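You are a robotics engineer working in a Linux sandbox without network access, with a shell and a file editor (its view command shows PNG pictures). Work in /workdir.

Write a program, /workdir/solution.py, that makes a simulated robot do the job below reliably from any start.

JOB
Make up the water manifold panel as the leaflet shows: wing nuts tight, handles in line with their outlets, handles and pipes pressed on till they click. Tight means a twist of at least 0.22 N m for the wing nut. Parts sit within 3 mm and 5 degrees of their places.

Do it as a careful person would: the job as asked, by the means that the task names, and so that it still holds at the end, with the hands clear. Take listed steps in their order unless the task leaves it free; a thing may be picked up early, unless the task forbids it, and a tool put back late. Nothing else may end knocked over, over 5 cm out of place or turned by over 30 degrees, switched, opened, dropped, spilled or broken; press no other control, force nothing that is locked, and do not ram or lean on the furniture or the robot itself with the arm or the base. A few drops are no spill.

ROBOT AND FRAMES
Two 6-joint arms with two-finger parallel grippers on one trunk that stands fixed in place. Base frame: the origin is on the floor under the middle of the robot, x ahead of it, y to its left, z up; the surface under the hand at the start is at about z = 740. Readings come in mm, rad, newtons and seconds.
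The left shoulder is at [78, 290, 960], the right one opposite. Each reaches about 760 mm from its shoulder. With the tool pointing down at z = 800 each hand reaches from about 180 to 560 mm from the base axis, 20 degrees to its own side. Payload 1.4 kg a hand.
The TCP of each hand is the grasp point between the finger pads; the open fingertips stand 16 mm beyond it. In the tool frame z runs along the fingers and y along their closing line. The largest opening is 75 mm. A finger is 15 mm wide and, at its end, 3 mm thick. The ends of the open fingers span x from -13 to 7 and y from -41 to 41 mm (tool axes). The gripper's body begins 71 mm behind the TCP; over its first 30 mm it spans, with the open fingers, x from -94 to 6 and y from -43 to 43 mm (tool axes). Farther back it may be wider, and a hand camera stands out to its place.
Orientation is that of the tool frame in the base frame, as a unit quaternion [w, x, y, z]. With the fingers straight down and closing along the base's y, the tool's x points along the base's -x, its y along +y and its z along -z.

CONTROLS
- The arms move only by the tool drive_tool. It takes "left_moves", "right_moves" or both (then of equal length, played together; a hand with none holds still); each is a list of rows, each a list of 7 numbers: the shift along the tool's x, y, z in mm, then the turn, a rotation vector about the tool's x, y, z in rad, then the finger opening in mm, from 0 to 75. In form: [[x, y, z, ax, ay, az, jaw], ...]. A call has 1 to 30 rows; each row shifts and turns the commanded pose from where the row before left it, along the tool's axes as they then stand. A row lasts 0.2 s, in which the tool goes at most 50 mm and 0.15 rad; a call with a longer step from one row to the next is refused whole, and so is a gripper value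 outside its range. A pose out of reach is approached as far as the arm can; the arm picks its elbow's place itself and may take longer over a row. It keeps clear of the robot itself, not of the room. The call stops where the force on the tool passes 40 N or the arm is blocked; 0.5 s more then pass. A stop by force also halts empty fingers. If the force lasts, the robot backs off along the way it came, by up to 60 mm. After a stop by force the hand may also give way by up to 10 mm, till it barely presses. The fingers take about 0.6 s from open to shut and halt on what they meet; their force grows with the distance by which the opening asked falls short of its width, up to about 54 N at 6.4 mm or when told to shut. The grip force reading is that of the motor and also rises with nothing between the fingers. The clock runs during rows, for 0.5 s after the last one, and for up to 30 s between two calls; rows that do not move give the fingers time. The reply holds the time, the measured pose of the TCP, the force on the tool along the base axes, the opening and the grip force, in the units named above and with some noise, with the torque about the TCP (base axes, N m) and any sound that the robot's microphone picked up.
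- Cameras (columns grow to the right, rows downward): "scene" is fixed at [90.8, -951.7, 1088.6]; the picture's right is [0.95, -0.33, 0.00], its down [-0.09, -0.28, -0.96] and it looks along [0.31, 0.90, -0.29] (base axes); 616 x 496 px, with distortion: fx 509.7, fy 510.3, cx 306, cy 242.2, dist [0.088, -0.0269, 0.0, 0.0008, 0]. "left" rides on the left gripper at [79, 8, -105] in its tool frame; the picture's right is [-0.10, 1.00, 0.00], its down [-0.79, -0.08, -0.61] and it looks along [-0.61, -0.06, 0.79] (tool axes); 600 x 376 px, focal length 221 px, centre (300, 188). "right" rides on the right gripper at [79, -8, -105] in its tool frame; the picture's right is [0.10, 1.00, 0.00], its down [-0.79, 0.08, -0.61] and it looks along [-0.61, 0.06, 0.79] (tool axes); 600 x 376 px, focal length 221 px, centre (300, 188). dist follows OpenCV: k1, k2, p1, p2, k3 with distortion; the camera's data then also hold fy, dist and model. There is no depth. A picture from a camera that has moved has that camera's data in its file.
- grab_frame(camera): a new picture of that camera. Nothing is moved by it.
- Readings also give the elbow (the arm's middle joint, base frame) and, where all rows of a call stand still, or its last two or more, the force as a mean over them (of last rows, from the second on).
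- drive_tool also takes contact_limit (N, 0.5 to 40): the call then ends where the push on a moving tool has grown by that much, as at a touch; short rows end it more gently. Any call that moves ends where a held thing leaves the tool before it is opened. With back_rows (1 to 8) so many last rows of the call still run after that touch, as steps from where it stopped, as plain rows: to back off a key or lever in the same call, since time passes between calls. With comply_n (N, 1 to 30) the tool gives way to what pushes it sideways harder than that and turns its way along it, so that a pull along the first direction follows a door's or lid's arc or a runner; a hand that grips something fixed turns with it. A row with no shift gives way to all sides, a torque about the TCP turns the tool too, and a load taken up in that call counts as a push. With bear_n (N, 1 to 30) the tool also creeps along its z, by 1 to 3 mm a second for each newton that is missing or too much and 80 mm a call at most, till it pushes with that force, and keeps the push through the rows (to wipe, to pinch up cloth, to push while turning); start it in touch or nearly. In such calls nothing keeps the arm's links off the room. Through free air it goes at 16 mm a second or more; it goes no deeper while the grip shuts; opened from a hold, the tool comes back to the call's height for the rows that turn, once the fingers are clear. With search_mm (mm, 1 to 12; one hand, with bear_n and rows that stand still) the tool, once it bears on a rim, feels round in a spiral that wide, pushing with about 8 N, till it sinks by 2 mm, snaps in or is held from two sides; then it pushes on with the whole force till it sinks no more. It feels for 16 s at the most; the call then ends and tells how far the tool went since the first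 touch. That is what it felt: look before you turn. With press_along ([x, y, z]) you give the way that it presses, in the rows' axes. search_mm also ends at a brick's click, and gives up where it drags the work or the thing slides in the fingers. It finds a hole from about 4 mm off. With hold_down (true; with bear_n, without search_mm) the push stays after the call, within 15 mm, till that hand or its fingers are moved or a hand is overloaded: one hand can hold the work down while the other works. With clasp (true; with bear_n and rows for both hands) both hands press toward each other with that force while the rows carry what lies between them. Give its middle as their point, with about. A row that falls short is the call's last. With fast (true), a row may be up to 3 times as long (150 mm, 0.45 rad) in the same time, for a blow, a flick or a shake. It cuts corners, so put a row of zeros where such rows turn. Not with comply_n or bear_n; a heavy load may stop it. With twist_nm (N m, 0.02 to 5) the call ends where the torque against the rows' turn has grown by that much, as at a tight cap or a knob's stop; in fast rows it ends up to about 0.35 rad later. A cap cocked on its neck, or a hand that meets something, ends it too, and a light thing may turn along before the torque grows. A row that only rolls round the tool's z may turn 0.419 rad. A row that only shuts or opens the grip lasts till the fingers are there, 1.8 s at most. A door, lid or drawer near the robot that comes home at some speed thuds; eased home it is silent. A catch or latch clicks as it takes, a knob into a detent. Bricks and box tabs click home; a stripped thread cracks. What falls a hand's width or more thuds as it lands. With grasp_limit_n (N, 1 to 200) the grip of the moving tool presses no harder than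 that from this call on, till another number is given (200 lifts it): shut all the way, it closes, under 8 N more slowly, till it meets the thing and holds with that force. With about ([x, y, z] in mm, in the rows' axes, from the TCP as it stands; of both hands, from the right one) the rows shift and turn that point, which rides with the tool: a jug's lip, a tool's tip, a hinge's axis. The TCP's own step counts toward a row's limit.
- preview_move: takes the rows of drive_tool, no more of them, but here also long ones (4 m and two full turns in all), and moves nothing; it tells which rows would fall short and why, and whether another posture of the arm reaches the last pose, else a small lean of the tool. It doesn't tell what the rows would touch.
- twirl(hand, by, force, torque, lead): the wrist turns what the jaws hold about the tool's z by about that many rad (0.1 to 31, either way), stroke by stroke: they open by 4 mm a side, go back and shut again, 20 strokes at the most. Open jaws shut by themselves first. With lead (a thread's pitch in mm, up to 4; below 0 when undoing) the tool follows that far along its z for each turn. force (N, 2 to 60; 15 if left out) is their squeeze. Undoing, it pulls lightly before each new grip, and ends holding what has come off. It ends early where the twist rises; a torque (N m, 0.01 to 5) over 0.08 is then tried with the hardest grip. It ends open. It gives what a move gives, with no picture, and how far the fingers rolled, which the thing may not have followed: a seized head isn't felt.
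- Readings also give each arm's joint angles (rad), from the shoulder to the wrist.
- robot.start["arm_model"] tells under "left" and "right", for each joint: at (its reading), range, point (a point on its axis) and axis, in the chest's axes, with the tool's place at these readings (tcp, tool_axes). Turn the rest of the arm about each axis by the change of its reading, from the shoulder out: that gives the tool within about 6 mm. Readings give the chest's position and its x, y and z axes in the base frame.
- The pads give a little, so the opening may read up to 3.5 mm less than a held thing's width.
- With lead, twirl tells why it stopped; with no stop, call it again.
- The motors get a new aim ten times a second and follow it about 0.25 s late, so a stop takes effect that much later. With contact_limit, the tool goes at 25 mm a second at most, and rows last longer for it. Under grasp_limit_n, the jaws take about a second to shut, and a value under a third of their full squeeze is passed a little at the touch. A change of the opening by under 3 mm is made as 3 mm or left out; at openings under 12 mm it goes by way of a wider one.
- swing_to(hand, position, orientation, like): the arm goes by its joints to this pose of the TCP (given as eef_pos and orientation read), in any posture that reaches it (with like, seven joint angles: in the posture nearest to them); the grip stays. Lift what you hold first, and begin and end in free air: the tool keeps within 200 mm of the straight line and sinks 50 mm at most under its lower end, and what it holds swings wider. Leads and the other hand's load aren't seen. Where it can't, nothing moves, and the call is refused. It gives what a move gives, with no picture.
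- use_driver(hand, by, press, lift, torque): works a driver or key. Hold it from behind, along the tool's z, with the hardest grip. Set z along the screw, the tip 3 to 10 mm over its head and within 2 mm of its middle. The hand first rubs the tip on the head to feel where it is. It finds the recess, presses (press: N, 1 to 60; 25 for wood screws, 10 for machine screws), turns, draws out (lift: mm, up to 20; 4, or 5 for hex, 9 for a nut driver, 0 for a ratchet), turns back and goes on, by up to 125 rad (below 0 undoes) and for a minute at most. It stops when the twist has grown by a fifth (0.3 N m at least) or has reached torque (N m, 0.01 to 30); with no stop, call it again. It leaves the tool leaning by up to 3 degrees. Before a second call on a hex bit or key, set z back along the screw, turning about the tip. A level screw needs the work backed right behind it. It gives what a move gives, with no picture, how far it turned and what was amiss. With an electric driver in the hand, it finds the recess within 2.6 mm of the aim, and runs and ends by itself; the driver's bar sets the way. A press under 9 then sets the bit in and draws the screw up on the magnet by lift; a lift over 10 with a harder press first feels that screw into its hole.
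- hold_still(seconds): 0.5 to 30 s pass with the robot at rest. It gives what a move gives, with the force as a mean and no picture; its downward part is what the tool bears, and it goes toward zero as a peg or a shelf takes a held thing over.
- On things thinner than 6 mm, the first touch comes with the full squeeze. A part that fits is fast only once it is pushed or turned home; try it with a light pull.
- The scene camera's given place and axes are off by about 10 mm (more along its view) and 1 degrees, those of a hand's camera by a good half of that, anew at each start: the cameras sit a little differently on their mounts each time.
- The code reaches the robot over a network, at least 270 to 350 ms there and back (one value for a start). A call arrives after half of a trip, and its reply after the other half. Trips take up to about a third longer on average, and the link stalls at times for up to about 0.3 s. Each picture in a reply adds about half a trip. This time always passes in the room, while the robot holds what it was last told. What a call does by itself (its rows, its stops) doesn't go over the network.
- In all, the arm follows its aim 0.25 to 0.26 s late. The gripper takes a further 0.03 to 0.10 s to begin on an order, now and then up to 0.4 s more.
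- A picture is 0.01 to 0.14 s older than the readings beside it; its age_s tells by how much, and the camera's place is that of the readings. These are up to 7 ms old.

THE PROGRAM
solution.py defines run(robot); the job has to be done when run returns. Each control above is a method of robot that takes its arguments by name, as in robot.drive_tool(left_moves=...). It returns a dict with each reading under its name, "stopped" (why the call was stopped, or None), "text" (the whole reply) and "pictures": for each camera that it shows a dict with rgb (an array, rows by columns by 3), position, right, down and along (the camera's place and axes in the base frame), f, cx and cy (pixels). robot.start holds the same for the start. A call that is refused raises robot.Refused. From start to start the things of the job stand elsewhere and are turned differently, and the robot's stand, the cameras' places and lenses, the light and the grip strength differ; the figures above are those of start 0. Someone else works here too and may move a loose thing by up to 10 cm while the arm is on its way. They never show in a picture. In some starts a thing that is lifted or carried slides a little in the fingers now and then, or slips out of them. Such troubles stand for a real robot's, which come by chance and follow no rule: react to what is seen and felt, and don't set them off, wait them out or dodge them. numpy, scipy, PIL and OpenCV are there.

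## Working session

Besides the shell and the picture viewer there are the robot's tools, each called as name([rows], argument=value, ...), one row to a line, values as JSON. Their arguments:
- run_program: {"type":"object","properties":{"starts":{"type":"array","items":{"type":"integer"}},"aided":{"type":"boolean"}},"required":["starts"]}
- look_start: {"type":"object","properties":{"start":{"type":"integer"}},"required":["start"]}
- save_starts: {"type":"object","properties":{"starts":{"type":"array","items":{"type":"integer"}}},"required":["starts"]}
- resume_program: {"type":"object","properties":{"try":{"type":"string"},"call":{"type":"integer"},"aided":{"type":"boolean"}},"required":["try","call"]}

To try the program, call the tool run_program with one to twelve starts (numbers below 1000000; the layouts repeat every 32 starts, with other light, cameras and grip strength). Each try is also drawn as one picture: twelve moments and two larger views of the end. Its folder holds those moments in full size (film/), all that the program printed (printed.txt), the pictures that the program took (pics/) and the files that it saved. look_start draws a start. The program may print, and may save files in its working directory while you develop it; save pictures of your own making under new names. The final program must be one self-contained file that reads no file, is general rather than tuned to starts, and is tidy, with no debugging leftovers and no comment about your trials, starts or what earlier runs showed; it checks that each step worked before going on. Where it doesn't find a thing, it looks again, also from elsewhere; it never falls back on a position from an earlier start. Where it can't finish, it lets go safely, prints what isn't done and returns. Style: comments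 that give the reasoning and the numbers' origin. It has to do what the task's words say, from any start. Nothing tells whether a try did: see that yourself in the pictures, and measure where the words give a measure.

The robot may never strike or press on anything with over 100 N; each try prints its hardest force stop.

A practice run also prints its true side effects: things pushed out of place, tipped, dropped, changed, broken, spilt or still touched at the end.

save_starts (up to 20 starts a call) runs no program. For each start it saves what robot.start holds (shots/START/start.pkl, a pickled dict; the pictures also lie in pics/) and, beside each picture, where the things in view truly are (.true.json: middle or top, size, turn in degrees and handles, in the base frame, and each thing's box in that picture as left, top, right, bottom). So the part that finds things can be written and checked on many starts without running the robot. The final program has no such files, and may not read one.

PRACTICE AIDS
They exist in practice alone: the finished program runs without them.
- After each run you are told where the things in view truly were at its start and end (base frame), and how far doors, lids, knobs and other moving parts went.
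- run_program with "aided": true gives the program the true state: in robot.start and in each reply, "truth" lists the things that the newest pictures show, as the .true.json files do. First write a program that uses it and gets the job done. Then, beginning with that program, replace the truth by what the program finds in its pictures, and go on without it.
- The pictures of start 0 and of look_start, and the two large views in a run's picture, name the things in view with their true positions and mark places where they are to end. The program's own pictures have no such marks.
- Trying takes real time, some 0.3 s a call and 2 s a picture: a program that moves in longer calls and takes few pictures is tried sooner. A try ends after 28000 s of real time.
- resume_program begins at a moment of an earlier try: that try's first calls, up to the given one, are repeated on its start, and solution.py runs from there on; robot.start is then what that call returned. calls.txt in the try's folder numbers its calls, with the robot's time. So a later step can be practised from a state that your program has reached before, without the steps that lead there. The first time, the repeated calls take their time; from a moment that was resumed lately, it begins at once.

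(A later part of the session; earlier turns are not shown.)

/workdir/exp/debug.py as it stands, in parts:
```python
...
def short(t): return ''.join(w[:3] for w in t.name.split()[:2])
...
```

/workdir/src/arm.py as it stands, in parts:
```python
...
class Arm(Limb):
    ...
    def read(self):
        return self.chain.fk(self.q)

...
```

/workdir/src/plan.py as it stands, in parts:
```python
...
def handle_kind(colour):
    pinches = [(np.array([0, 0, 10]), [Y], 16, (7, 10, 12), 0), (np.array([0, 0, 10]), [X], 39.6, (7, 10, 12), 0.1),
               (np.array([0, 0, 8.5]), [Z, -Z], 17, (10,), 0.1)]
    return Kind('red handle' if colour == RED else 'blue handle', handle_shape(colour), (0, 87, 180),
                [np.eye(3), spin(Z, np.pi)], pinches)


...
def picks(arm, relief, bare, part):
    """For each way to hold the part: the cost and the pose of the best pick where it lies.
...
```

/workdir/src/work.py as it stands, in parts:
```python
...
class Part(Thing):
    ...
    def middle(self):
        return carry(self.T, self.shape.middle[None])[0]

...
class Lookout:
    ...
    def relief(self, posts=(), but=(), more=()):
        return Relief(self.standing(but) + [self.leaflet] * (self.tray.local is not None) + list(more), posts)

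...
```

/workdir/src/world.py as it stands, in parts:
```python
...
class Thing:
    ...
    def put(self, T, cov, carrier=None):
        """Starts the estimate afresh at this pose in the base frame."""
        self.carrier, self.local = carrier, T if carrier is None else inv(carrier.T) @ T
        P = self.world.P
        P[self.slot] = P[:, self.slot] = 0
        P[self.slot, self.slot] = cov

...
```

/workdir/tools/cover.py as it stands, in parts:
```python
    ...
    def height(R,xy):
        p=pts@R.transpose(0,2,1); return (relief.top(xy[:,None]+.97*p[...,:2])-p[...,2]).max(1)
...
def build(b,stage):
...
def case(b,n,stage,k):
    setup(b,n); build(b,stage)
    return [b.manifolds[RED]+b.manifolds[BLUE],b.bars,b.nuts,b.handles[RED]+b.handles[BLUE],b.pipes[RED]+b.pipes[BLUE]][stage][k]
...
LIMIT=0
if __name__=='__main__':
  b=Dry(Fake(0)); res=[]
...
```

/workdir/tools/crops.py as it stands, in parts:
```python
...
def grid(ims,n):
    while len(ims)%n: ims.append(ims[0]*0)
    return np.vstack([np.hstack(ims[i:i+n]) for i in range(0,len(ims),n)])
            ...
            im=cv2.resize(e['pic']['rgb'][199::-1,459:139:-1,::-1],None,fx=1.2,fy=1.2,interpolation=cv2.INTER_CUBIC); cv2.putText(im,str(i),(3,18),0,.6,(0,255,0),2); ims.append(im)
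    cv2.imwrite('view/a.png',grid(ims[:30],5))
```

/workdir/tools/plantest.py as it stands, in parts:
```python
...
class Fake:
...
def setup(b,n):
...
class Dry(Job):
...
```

```bash
cd /workdir; export OMP_NUM_THREADS=1; cat > tools/cases.py <<'E'
exec(open("/workdir/tools/cover.py").read().split("if __na"+"me")[0])
def draw(b,p,label):
    r=b.relief(); r2=b.relief(but=[p]); c=(p.middle[:2]-r.CORNER).astype(int); s=np.s_[max(c[0]-110,0):c[0]+110,c[1]-110:c[1]+110]
    h=r.height[s]; im=cv2.applyColorMap(((h-740)*2.4).clip(0,255).astype('u1'),cv2.COLORMAP_TURBO); im[r2.height[s]<h]=255
    im=cv2.resize(im[::-1,::-1],(330,330),interpolation=cv2.INTER_NEAREST); cv2.putText(im,label,(3,14),0,.45,(255,255,255),1); return im
def load(b,c):
    n,stage,k,T=c[:4]; p=case(b,n,stage,k); p.put(T,0); return p
def diag(b,p):
    out=[]
    for a in b.arms:
        o=picks(a,b.relief(a.other.parked),b.relief(a.other.parked,[p]),p); out.append('%s %.1f'%(a.hand[0],min(c for c,_ in o)))
    return ' '.join(out)
if __name__=='__main__':
    b=Dry(Fake(0)); R=pickle.load(open('view/cover1.pkl','rb')); ims=[]
    for i,c in enumerate(R):
        if not c[4] and c[1]!=1: p=load(b,c); d=diag(b,p); ims.append(draw(b,p,'%d %s %s'%(i,short(p),p.middle[:2].round())));  cv2.putText(ims[-1],d,(3,322),0,.45,(255,255,255),1)
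    for n,k,pt in((5,'bar',[484,-560]),(15,'red handle',[550,-515])):
        setup(b,n); build(b,1 if k=='bar' else 3); p=min([p for p in b.parts if k in p.name],key=lambda p:np.linalg.norm(p.middle[:2]-pt)); d=diag(b,p); ims.append(draw(b,p,'S%d %s'%(n,p.middle[:2].round()))); cv2.putText(ims[-1],d,(3,322),0,.45,(255,255,255),1)
    cv2.imwrite('view/a.png',grid(ims,5))
E
time python3 tools/cases.py
```

```text
real	0m35.510s
user	0m32.115s
sys	0m3.083s
```

View /workdir/view/a.png

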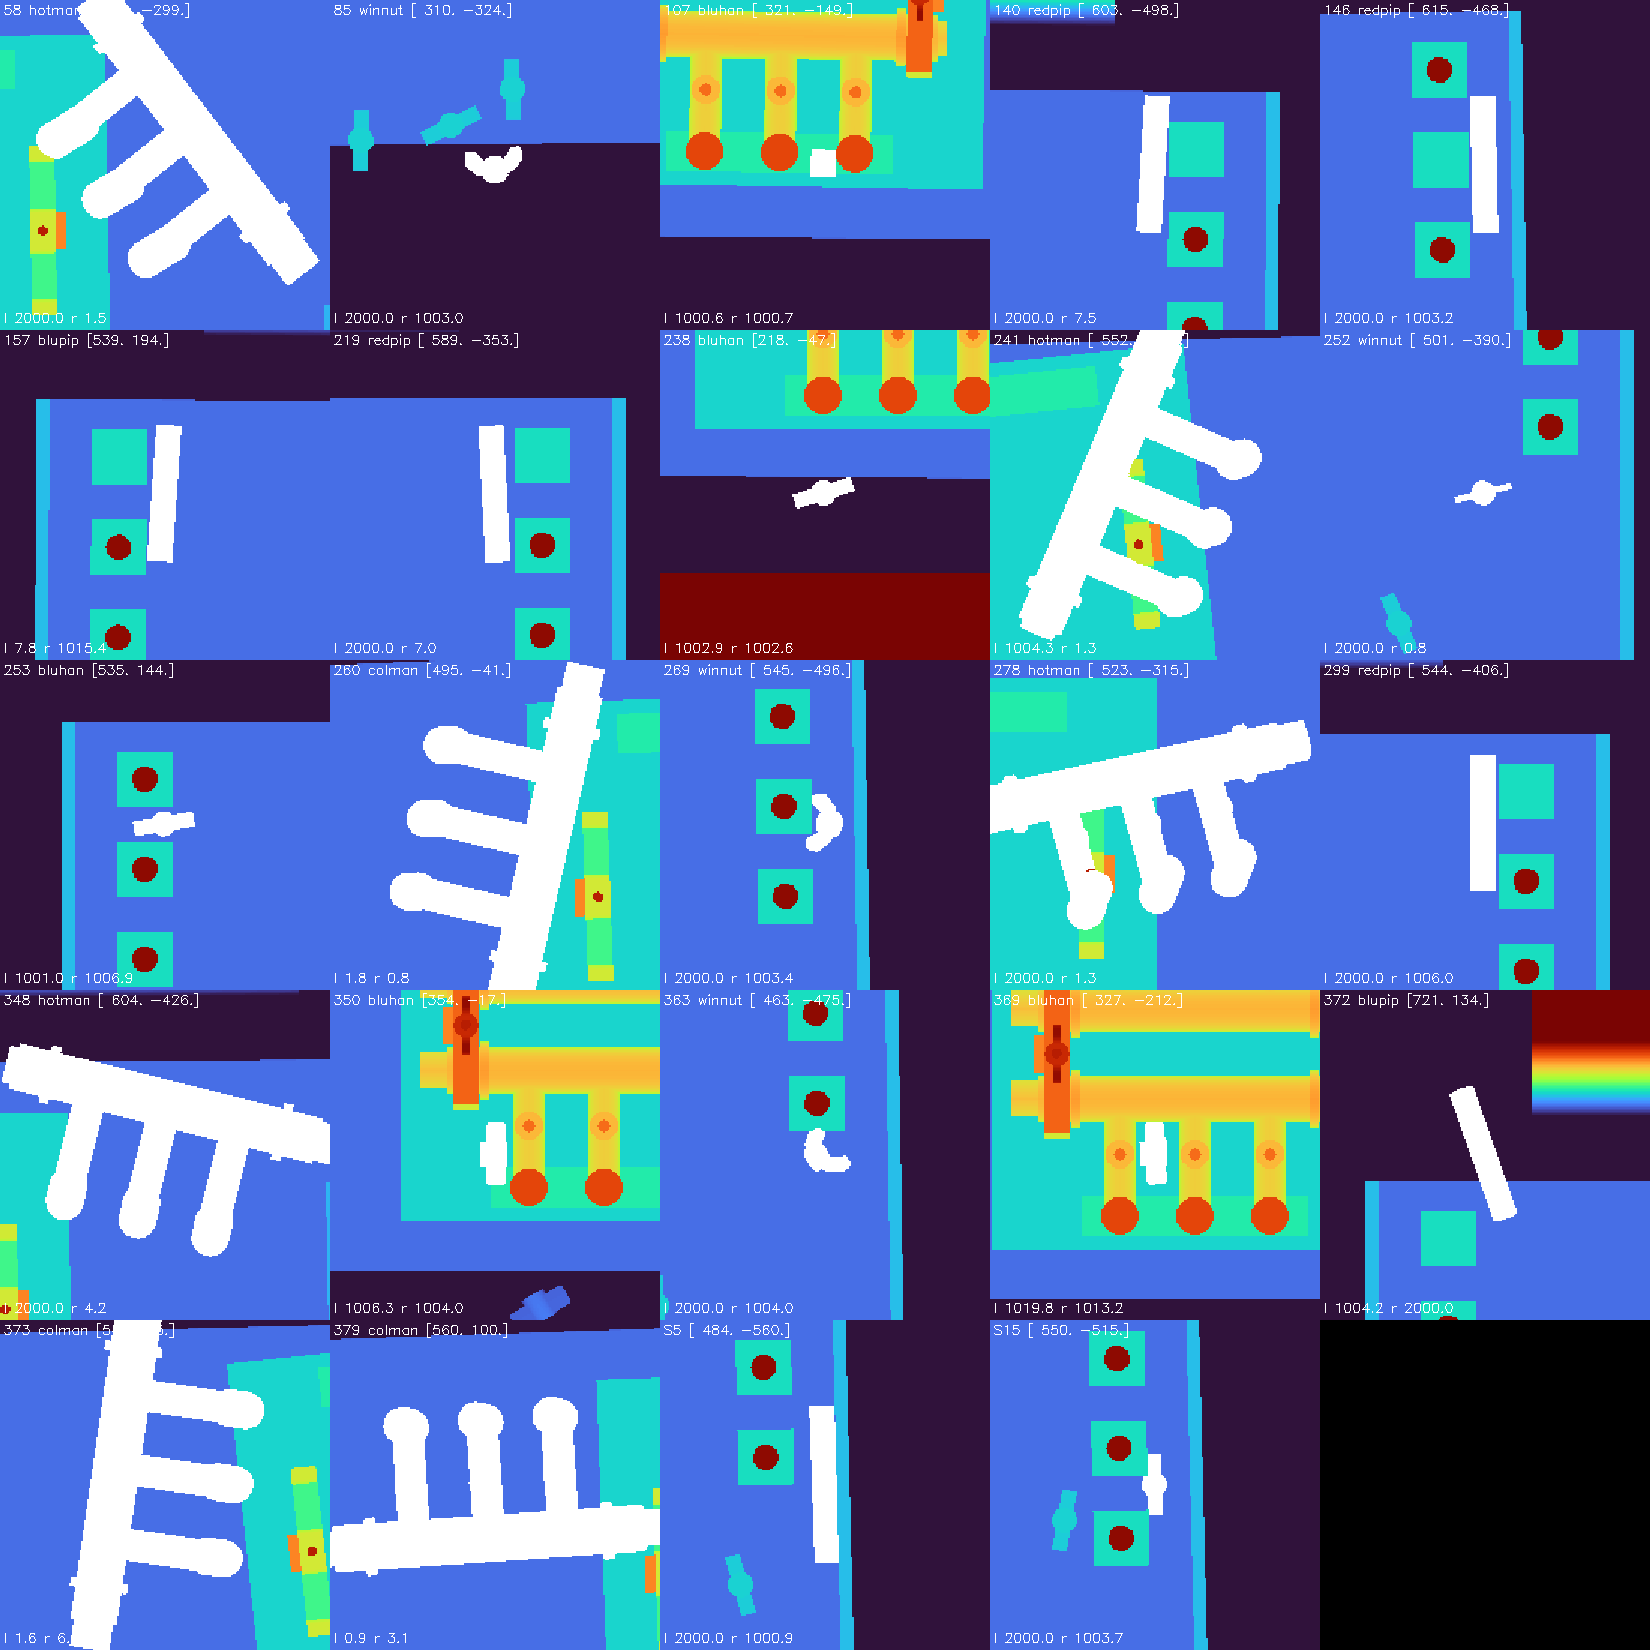

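```bash
cd /workdir; sed -n 52,101p src/solid.py
```

```text
class Shape:
    """Solids that move together."""

    def __init__(self, solids):
        self.solids = solids
        self.stuff = np.array([s.stuff for s in solids])
        most = max(len(s.offsets) for s in solids)
        self.normals = np.array([np.resize(s.normals, (most, 3)) for s in solids])
        self.offsets = np.array([np.resize(s.offsets, most) for s in solids])
        self.bounds = np.array([[s.corners.min(0), s.corners.max(0)] for s in solids])
        self.corners = np.vstack([s.corners for s in solids])
        self.middle = (self.corners.min(0) + self.corners.max(0)) / 2
        self.radius = np.linalg.norm(self.corners - self.middle, axis=1).max()
        self.edges = np.vstack([s.edges for s in solids])
        spaced = np.vstack([self.corners, self.edges[:, 0]])
        self.points = spaced[np.unique(np.rint(spaced / (3 + self.radius / 12)), axis=0, return_index=True)[1]]
        self.hull = self.corners[ConvexHull(self.corners).vertices]
        self.sharp = (self.edges[:, 2] * self.edges[:, 3]).sum(1) < 0.8

    def depth(self, p, margin):
        """How deep each point lies in the shape, or less than 0 outside it; exact within the margin."""
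        flat = p.reshape(-1, 3)
        depth = np.full(len(flat), -float(margin))
        close = np.nonzero(np.linalg.norm(flat - self.middle, axis=1) < self.radius + margin)[0]
        for solid, (low, high) in zip(self.solids, self.bounds):
            near = close[((flat[close] > low - margin) & (flat[close] < high + margin)).all(1)]
            depth[near] = np.maximum(depth[near], (solid.offsets - flat[near] @ solid.normals.T).min(1))
        return depth.reshape(p.shape[:-1])

    def outline(self, eye):
        """The edge samples that can show from the eye: silhouettes and sharp creases."""
        facing = np.einsum('nij,nj->ni', self.edges[:, 2:], eye - self.edges[:, 0]) > 0
        return np.nonzero((facing[:, 0] != facing[:, 1]) | (facing[:, 0] & self.sharp))[0]

    def cast(self, eye, rays):
        """Distance, stuff and normal where each unit ray first meets the shape."""
        depth, stuff, normal = np.full(len(rays), np.inf), np.zeros(len(rays), int), np.zeros_like(rays)
        to = self.middle - eye
        near = np.nonzero(to @ to - (rays @ to) ** 2 < self.radius ** 2)[0]
        slab = (self.bounds - eye).astype('f4').transpose(1, 2, 0)[..., None] / (rays[near].T[:, None] + 1e-9).astype('f4')
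        k, r = np.nonzero(np.minimum(*slab).max(0) <= np.maximum(*slab).min(0))
        r = near[r]
        slope = np.einsum('nij,nj->ni', self.normals[k], rays[r]) + 1e-12
        t = (self.offsets - self.normals @ eye)[k] / slope
        entry = np.where(slope < 0, t, 0)
        face, entry = entry.argmax(1), entry.max(1)
        hit = np.nonzero((entry > 0) & (entry <= np.where(slope > 0, t, np.inf).min(1)))[0]
        hit = hit[np.argsort(-entry[hit])]   # the nearest is written last
        depth[r[hit]], stuff[r[hit]], normal[r[hit]] = entry[hit], self.stuff[k[hit]], self.normals[k[hit], face[hit]]
        return depth, stuff, normal
```

```bash
cd /workdir; ls; wc -l src/*.py exp/*.py
```

```text
D.pkl
__pycache__
bak
exp
par.pkl
pics
runs
shots
solution.py
src
start0
tools
view
   265 src/arm.py
   228 src/find.py
   214 src/hands.py
    12 src/head.py
   256 src/job.py
   100 src/kin.py
   200 src/plan.py
   106 src/shapes.py
   101 src/solid.py
    91 src/space.py
   359 src/work.py
   455 src/world.py
    48 exp/collect.py
    36 exp/common.py
    73 exp/debug.py
    34 exp/e1.py
    17 exp/e10.py
    42 exp/e11.py
    12 exp/e2.py
    19 exp/e3.py
    22 exp/e4.py
    13 exp/e5.py
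    26 exp/e6.py
    23 exp/e7.py
    19 exp/e8.py
    30 exp/e9.py
    65 exp/full.py
    18 exp/p11.py
     5 exp/s1.py
  2889 total
```

```bash
cd /workdir; cat src/head.py src/kin.py src/solid.py src/shapes.py
```

```text
from collections import Counter
from contextlib import suppress

import cv2
import numpy as np
from numpy.linalg import inv
from scipy.linalg import block_diag
from scipy.ndimage import gaussian_filter1d, maximum_filter1d
from scipy.spatial import ConvexHull
from scipy.spatial.transform import Rotation as Rot

DICE = np.random.default_rng(1)   # for the searches that go by random trials


def unit(v):
    v = np.asarray(v, float)
    return v / np.linalg.norm(v, axis=-1, keepdims=True)


def rot(v):
    return Rot.from_rotvec(np.asarray(v, float)).as_matrix()


def rotvec(R):
    return Rot.from_matrix(R).as_rotvec()


def pose(R=None, p=(0, 0, 0)):
    T = np.eye(4)
    if R is not None:
        T[:3, :3] = R
    T[:3, 3] = p
    return T


def read_pose(r, hand):
    w, x, y, z = r[hand + '_orientation']
    return pose(Rot.from_quat([x, y, z, w]).as_matrix(), r[hand + '_eef_pos'])


DOWN = np.diag([-1., 1, -1])
UP = np.array([0., 0, 1])


def spin(axis, angle):
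    """Rotation matrices about one unit axis (Rodrigues), for any shape of angles."""
    K = np.cross(np.eye(3), axis)
    a = np.asarray(angle, float)[..., None, None]
    return np.eye(3) + np.sin(a) * K + (1 - np.cos(a)) * (K @ K)


class Chain:
    """One arm's nominal kinematics, from robot.start['arm_model']."""
    REAL = [0, 1, 3, 4, 5, 6]   # the model's third joint has no range

    def __init__(self, start, hand):
        m = start['arm_model'][hand]
        chest = np.array(start['chest position'], float)
        self.at = np.array(m['at'])[self.REAL]
        self.lo, self.hi = np.array(m['range'])[self.REAL].T
        self.point = np.array(m['point'])[self.REAL] + chest
        self.axis = unit(np.array(m['axis'])[self.REAL])
        self.home = pose(Rot.from_matrix(np.array(m['tool_axes']).T).as_matrix(), m['tcp'] + chest)
        P, A = self.point, self.axis
        wrist = P[5] + A[5] * ((P[4] - P[5]) @ A[5])
        self.wrist = (inv(self.home) @ np.append(wrist, 1))[:3]
        self.links = np.linalg.norm([P[2] - P[1], P[3] - P[2], wrist - P[3]], axis=1)
        self.shoulder = np.linalg.norm((P[1] - P[0])[:2]), P[1, 2]
        radial = np.cross(A[1], UP)
        self.sense = np.sign([A[0, 2], 1, 1, 1, A[4] @ radial, A[5] @ self.home[:3, 2]])
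        self.zero = self.at - self.sense * self._angles(self.home)[0]

    def frames(self, q):
        """The motion of each link from the model's posture, for joint angles (..., 6)."""
        q = np.asarray(q, float)
        T, out = np.eye(4), []
        for j in range(6):
            S = np.zeros(q.shape[:-1] + (4, 4))
            S[..., :3, :3] = R = spin(self.axis[j], q[..., j] - self.at[j])
            S[..., :3, 3] = self.point[j] - R @ self.point[j]
            S[..., 3, 3] = 1
            T = T @ S
            out.append(T)
        return out

    def fk(self, q):
        return self.frames(q)[-1] @ self.home

    def _angles(self, T):
        R, p = T[..., :3, :3], T[..., :3, 3]
        w = p + R @ self.wrist - self.point[0] * [1, 1, 0]
        az = np.arctan2(w[..., 1], w[..., 0])
        out = np.stack([np.cos(az), np.sin(az), 0 * az], -1)
        side = np.cross(UP, out)
        sx, sy, sz = np.moveaxis(np.einsum('...i,...ij->...j', side, R), -1, 0)
        pitch = np.pi - np.arctan2((R[..., 2] * out).sum(-1), -R[..., 2, 2])
        a, b, c = self.links
        r = np.hypot(w[..., 0], w[..., 1]) - self.shoulder[0] - c * np.sin(pitch)
        h = w[..., 2] - self.shoulder[1] - c * np.cos(pitch)
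        span = np.hypot(r, h)
        bend = np.arccos(np.clip((span ** 2 - a * a - b * b) / (2 * a * b), -1, 1))
        lift = np.arctan2(r, h) - np.arctan2(b * np.sin(bend), a + b * np.cos(bend))
        q = [az, lift, bend, pitch - lift - bend, np.arcsin(np.clip(sz, -1, 1)), np.arctan2(sx, sy)]
        return np.stack(q, -1), a + b - span

    def ik(self, T):
        """Joint angles for tool poses (..., 4, 4), and the room left to the nearest limit in rad.

        The stretched elbow counts as a limit, at 100 mm of spare reach to the radian."""
        q, spare = self._angles(T)
        q = self.zero + self.sense * q
        return q, np.minimum(np.minimum(q - self.lo, self.hi - q).min(-1), spare / 100)


# ---------------------------------------------------------------- solids

NONE, RED, BLUE, WOOD, MAT, GREY, STEEL, BRASS, BLACK, HOLE, HAND = range(11)


def carry(T, points):
    return points @ np.swapaxes(T[..., :3, :3], -1, -2) + T[..., None, :3, 3]


class Solid:
    """A convex solid between two rings of corners."""
    SPACING = 1.5   # mm between edge samples: about two pixels at the fingertips

    def __init__(self, stuff, lower, upper):
        self.stuff = stuff
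        a, b = np.array(lower, float), np.array(upper, float)
        self.corners = np.vstack([a, b])
        n = len(a)
        a2, b2 = np.roll(a, -1, 0), np.roll(b, -1, 0)
        normals = unit(np.vstack([np.cross(b2 - a, b - a2), np.cross(a, a2).sum(0), np.cross(b, b2).sum(0)]))
        on_face = np.vstack([a, a[0], b[0]])
        self.normals = normals * np.sign(((on_face - self.corners.mean(0)) * normals).sum(1))[:, None]
        self.offsets = (self.normals * on_face).sum(1)
        edges = []
        for i in range(n):
            for p, q, other in ((a[i], a2[i], n), (b[i], b2[i], n + 1), (a[i], b[i], (i - 1) % n)):
                length = np.linalg.norm(q - p)
                count = int(np.ceil(min(length / self.SPACING, 8 + length / 6) - 0.37)) or 1
                for t in (np.arange(count) + 0.5) / count:
                    edges.append([p + t * (q - p), (q - p) / count, self.normals[i], self.normals[other]])
        self.edges = np.array(edges)


def prism(stuff, axis, outline, low, high, taper=1.0):
    """An outline in the plane of the two other axes, drawn out along one axis."""
    outline = np.array(outline, float)
    top = outline.mean(0) + (outline - outline.mean(0)) * taper
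    return Solid(stuff, np.insert(outline, axis, low, 1), np.insert(top, axis, high, 1))


def box(stuff, x0, x1, y0, y1, z0, z1):
    return prism(stuff, 2, [(x0, y0), (x1, y0), (x1, y1), (x0, y1)], z0, z1)


def rod(stuff, axis, middle, radius, low, high, taper=1.0, sides=20, phase=0.0):
    a = (np.arange(sides) + phase) * 2 * np.pi / sides
    return prism(stuff, axis, middle + radius * np.c_[np.cos(a), np.sin(a)], low, high, taper)


class Shape:
    """Solids that move together."""

    def __init__(self, solids):
        self.solids = solids
        self.stuff = np.array([s.stuff for s in solids])
        most = max(len(s.offsets) for s in solids)
        self.normals = np.array([np.resize(s.normals, (most, 3)) for s in solids])
        self.offsets = np.array([np.resize(s.offsets, most) for s in solids])
        self.bounds = np.array([[s.corners.min(0), s.corners.max(0)] for s in solids])
        self.corners = np.vstack([s.corners for s in solids])
        self.middle = (self.corners.min(0) + self.corners.max(0)) / 2
        self.radius = np.linalg.norm(self.corners - self.middle, axis=1).max()
        self.edges = np.vstack([s.edges for s in solids])
        spaced = np.vstack([self.corners, self.edges[:, 0]])
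        self.points = spaced[np.unique(np.rint(spaced / (3 + self.radius / 12)), axis=0, return_index=True)[1]]
        self.hull = self.corners[ConvexHull(self.corners).vertices]
        self.sharp = (self.edges[:, 2] * self.edges[:, 3]).sum(1) < 0.8

    def depth(self, p, margin):
        """How deep each point lies in the shape, or less than 0 outside it; exact within the margin."""
        flat = p.reshape(-1, 3)
        depth = np.full(len(flat), -float(margin))
        close = np.nonzero(np.linalg.norm(flat - self.middle, axis=1) < self.radius + margin)[0]
        for solid, (low, high) in zip(self.solids, self.bounds):
            near = close[((flat[close] > low - margin) & (flat[close] < high + margin)).all(1)]
            depth[near] = np.maximum(depth[near], (solid.offsets - flat[near] @ solid.normals.T).min(1))
        return depth.reshape(p.shape[:-1])

    def outline(self, eye):
        """The edge samples that can show from the eye: silhouettes and sharp creases."""
        facing = np.einsum('nij,nj->ni', self.edges[:, 2:], eye - self.edges[:, 0]) > 0
        return np.nonzero((facing[:, 0] != facing[:, 1]) | (facing[:, 0] & self.sharp))[0]

    def cast(self, eye, rays):
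        """Distance, stuff and normal where each unit ray first meets the shape."""
        depth, stuff, normal = np.full(len(rays), np.inf), np.zeros(len(rays), int), np.zeros_like(rays)
        to = self.middle - eye
        near = np.nonzero(to @ to - (rays @ to) ** 2 < self.radius ** 2)[0]
        slab = (self.bounds - eye).astype('f4').transpose(1, 2, 0)[..., None] / (rays[near].T[:, None] + 1e-9).astype('f4')
        k, r = np.nonzero(np.minimum(*slab).max(0) <= np.maximum(*slab).min(0))
        r = near[r]
        slope = np.einsum('nij,nj->ni', self.normals[k], rays[r]) + 1e-12
        t = (self.offsets - self.normals @ eye)[k] / slope
        entry = np.where(slope < 0, t, 0)
        face, entry = entry.argmax(1), entry.max(1)
        hit = np.nonzero((entry > 0) & (entry <= np.where(slope > 0, t, np.inf).min(1)))[0]
        hit = hit[np.argsort(-entry[hit])]   # the nearest is written last
        depth[r[hit]], stuff[r[hit]], normal[r[hit]] = entry[hit], self.stuff[k[hit]], self.normals[k[hit], face[hit]]
        return depth, stuff, normal


# ---------------------------------------------------------------- the parts
# All sizes are the parts' own, in mm, measured in close pictures of them.

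BENCH_Z = 740            # the surface under the hands, from the job's sheet
MAT_Z = BENCH_Z + 14     # the tray's mat
BOARD_Z = MAT_Z + 18     # the top of the panel's board
SEAT_X, SEAT_Z = 30, 25  # a seated manifold's axis, from the middle of the board's top
STUD_Y, STUD_TOP, BAR_Z = 92, 66, 40
BRANCHES = (-50, 0, 50)  # along the manifold
STEM_X, STEM_FOOT, STEM_TOP = 37, 14.4, 25.7   # from the manifold's axis
SOCKET_X, SOCKET_TOP, SOCKET_DEPTH = 78, 32, 20
PIPE_LENGTH = 90
RACK = [(x, 346) for x in (5, 65, 125)]   # the pipes' blocks, from the tray's middle, on either side


def panel_shape():
    """x points to the hot strip, y to the lettering; the origin is the middle of the board's top."""
    parts = [box(WOOD, -130, 130, -135, 135, -18, 0),
             box(RED, 95.4, 121, -75, 75, 0, 5.7), box(BLUE, -121, -95.4, -75, 75, 0, 5.7)]
    for s in (1, -1):
        ys = s * 84.2, s * 100.1
        parts += [box(GREY, -56, 56, *ys, 0, 10), box(GREY, -12, 12, s * 101, s * 107, 0, 47.5),
                  prism(GREY, 1, [(-14.2, 10), (14.2, 10), (14.2, 25), (12.5, 29), (-12.5, 29), (-14.2, 25)], *ys),
                  rod(STEEL, 2, (0, s * STUD_Y), 2.9, 29, STUD_TOP, sides=12)]
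        parts += [prism(GREY, 1, [(k * 46, 10), (k * 56, 10), (k * 56, 28.8), (k * 48, 28.8), (k * 46, 25)], *ys)
                  for k in (1, -1)]
    return Shape(parts)


def manifold_shape(colour):
    """In the panel's axes when seated; the origin is the middle of the body's axis."""
    side = 1 if colour == RED else -1
    parts = [rod(colour, 1, (0, 0), 15.2, -103.7, 103.7),
             rod(colour, 1, (0, 0), 18.9, 77, 82.4), rod(colour, 1, (0, 0), 18.9, -82.4, -77),
             rod(BRASS, 1, (0, 0), 13.3, 103.7, 122, sides=6, phase=0.5),
             rod(BRASS, 1, (0, 0), 12.6, -109.5, -103.7, sides=6, phase=0.5)]
    for y in BRANCHES:
        stem, socket = (side * STEM_X, y), (side * SOCKET_X, y)
        parts += [rod(colour, 0, (y, 0), 10.15, 0, socket[0]),
                  rod(colour, 2, socket, 12.1, -18.6, 11), rod(BRASS, 2, socket, 12.1, 11, SOCKET_TOP),
                  rod(HOLE, 2, socket, 8.8, SOCKET_TOP - 1, SOCKET_TOP + 0.05),
                  rod(BRASS, 2, stem, 9.2, 8, STEM_FOOT), rod(STEEL, 2, stem, 3.6, STEM_FOOT, STEM_TOP, sides=12)]
    return Shape(parts)


def handle_shape(colour):
    """The blades lie along x; the origin is the mouth of the hub's hole."""
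    half = [(18.6, 3.9), (19.8, 5.1), (19.8, 14.9), (18.6, 16.1)]
    return Shape([rod(colour, 2, (0, 0), 8, 0, 17.2), prism(colour, 1, half + [(-x, z) for x, z in half[::-1]], -4.5, 4.5),
                  rod(HOLE, 2, (0, 0), 4.3, -0.05, 1, sides=12)])


def nut_shape():
    """The wings lie along x; the origin is the middle of the hub's underside."""
    wing = np.array([(6.8, 2.3), (12.1, 4), (18.9, 12.2), (18.5, 17), (17.3, 19.7), (12.3, 19.6), (6, 10)])
    return Shape([rod(STEEL, 2, (0, 0), 7.8, 0, 11, taper=0.89), rod(HOLE, 2, (0, 0), 3.35, -0.05, 11.05, sides=12)]
                 + [prism(STEEL, 1, wing * [k, 1], -1.6, 1.6) for k in (1, -1)])


def bar_shape():
    return Shape([box(BLACK, -52, 52, -8, 8, 0, 11.8), rod(HOLE, 2, (0, 0), 4, -0.05, 11.85, sides=12)])


def pipe_shape(colour):
    return Shape([rod(colour, 2, (0, 0), 8, 0, PIPE_LENGTH), rod(HOLE, 2, (0, 0), 6, PIPE_LENGTH - 1, PIPE_LENGTH + 0.05)])


def tray_shape():
    """The mat with its two end rims and the blocks that hold the pipes."""
    parts = [box(MAT, -163, 163, -393.5, 393.5, -1.1, 0), box(WOOD, -163.2, 163.2, -400.8, 400.8, -14, -1.1)]
    for s in (1, -1):
        parts.append(box(WOOD, -163.2, 163.2, s * 393.2, s * 400.8, -1.1, 13.1))
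        parts += [box(WOOD, x - 18, x + 18, s * y - 18, s * y + 18, 0, 20) for x, y in RACK]
    return Shape(parts)


def leaflet_shape():
    """The room kept clear for the leaflet, from its foot on the bench; it leans back by about 28 degrees."""
    return Shape([prism(NONE, 1, [(-4, 0), (135, 300), (220, 300), (220, 0)], -290, 290)])


def stand_shape():
    """The plate that carries the arms, a little generous: it hides the bench's near edge."""
    return Shape([box(HAND, 0, 170, -500, 500, 850, 866)])


# A finger's sections: z, then its x from and to and its y from and to, y counted from the pad.
FINGER = np.array([[15.3, -3.6, 5.5, 0.4, 1.5], [13, -6.6, 6, 0.2, 1.8], [10, -9.7, 6.3, 0.1, 2.3], [0, -18, 5.8, 0.2, 4.1],
                   [-12, -28.6, 5.6, 0.6, 6.7], [-26, -40.7, 5.5, 1.5, 12.3], [-40, -55.5, 5.2, 1.7, 18.5]])


def fingers_shape(opening):
    parts = []
    for side in (1, -1):
        rings = [[(x, side * (y + opening / 2), z) for x, y in ((x0, y0), (x1, y0), (x1, y1), (x0, y1))]
                 for z, x0, x1, y0, y1 in FINGER]
        parts += [Solid(HAND, a, b) for a, b in zip(rings, rings[1:])]
    return Shape(parts)


def palm_shape():
    """The fingers' roots, the gripper's body and the wrist, a little generous: it only hides things."""
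    return Shape([prism(HAND, 1, [(7, -38), (-56, -38), (-96, -58), (-96, -72), (7, -72)], -66, 66),
                  box(HAND, -96, 8, -45, 45, -104, -72), box(HAND, -135, -10, -36, 36, -220, -104)])
```

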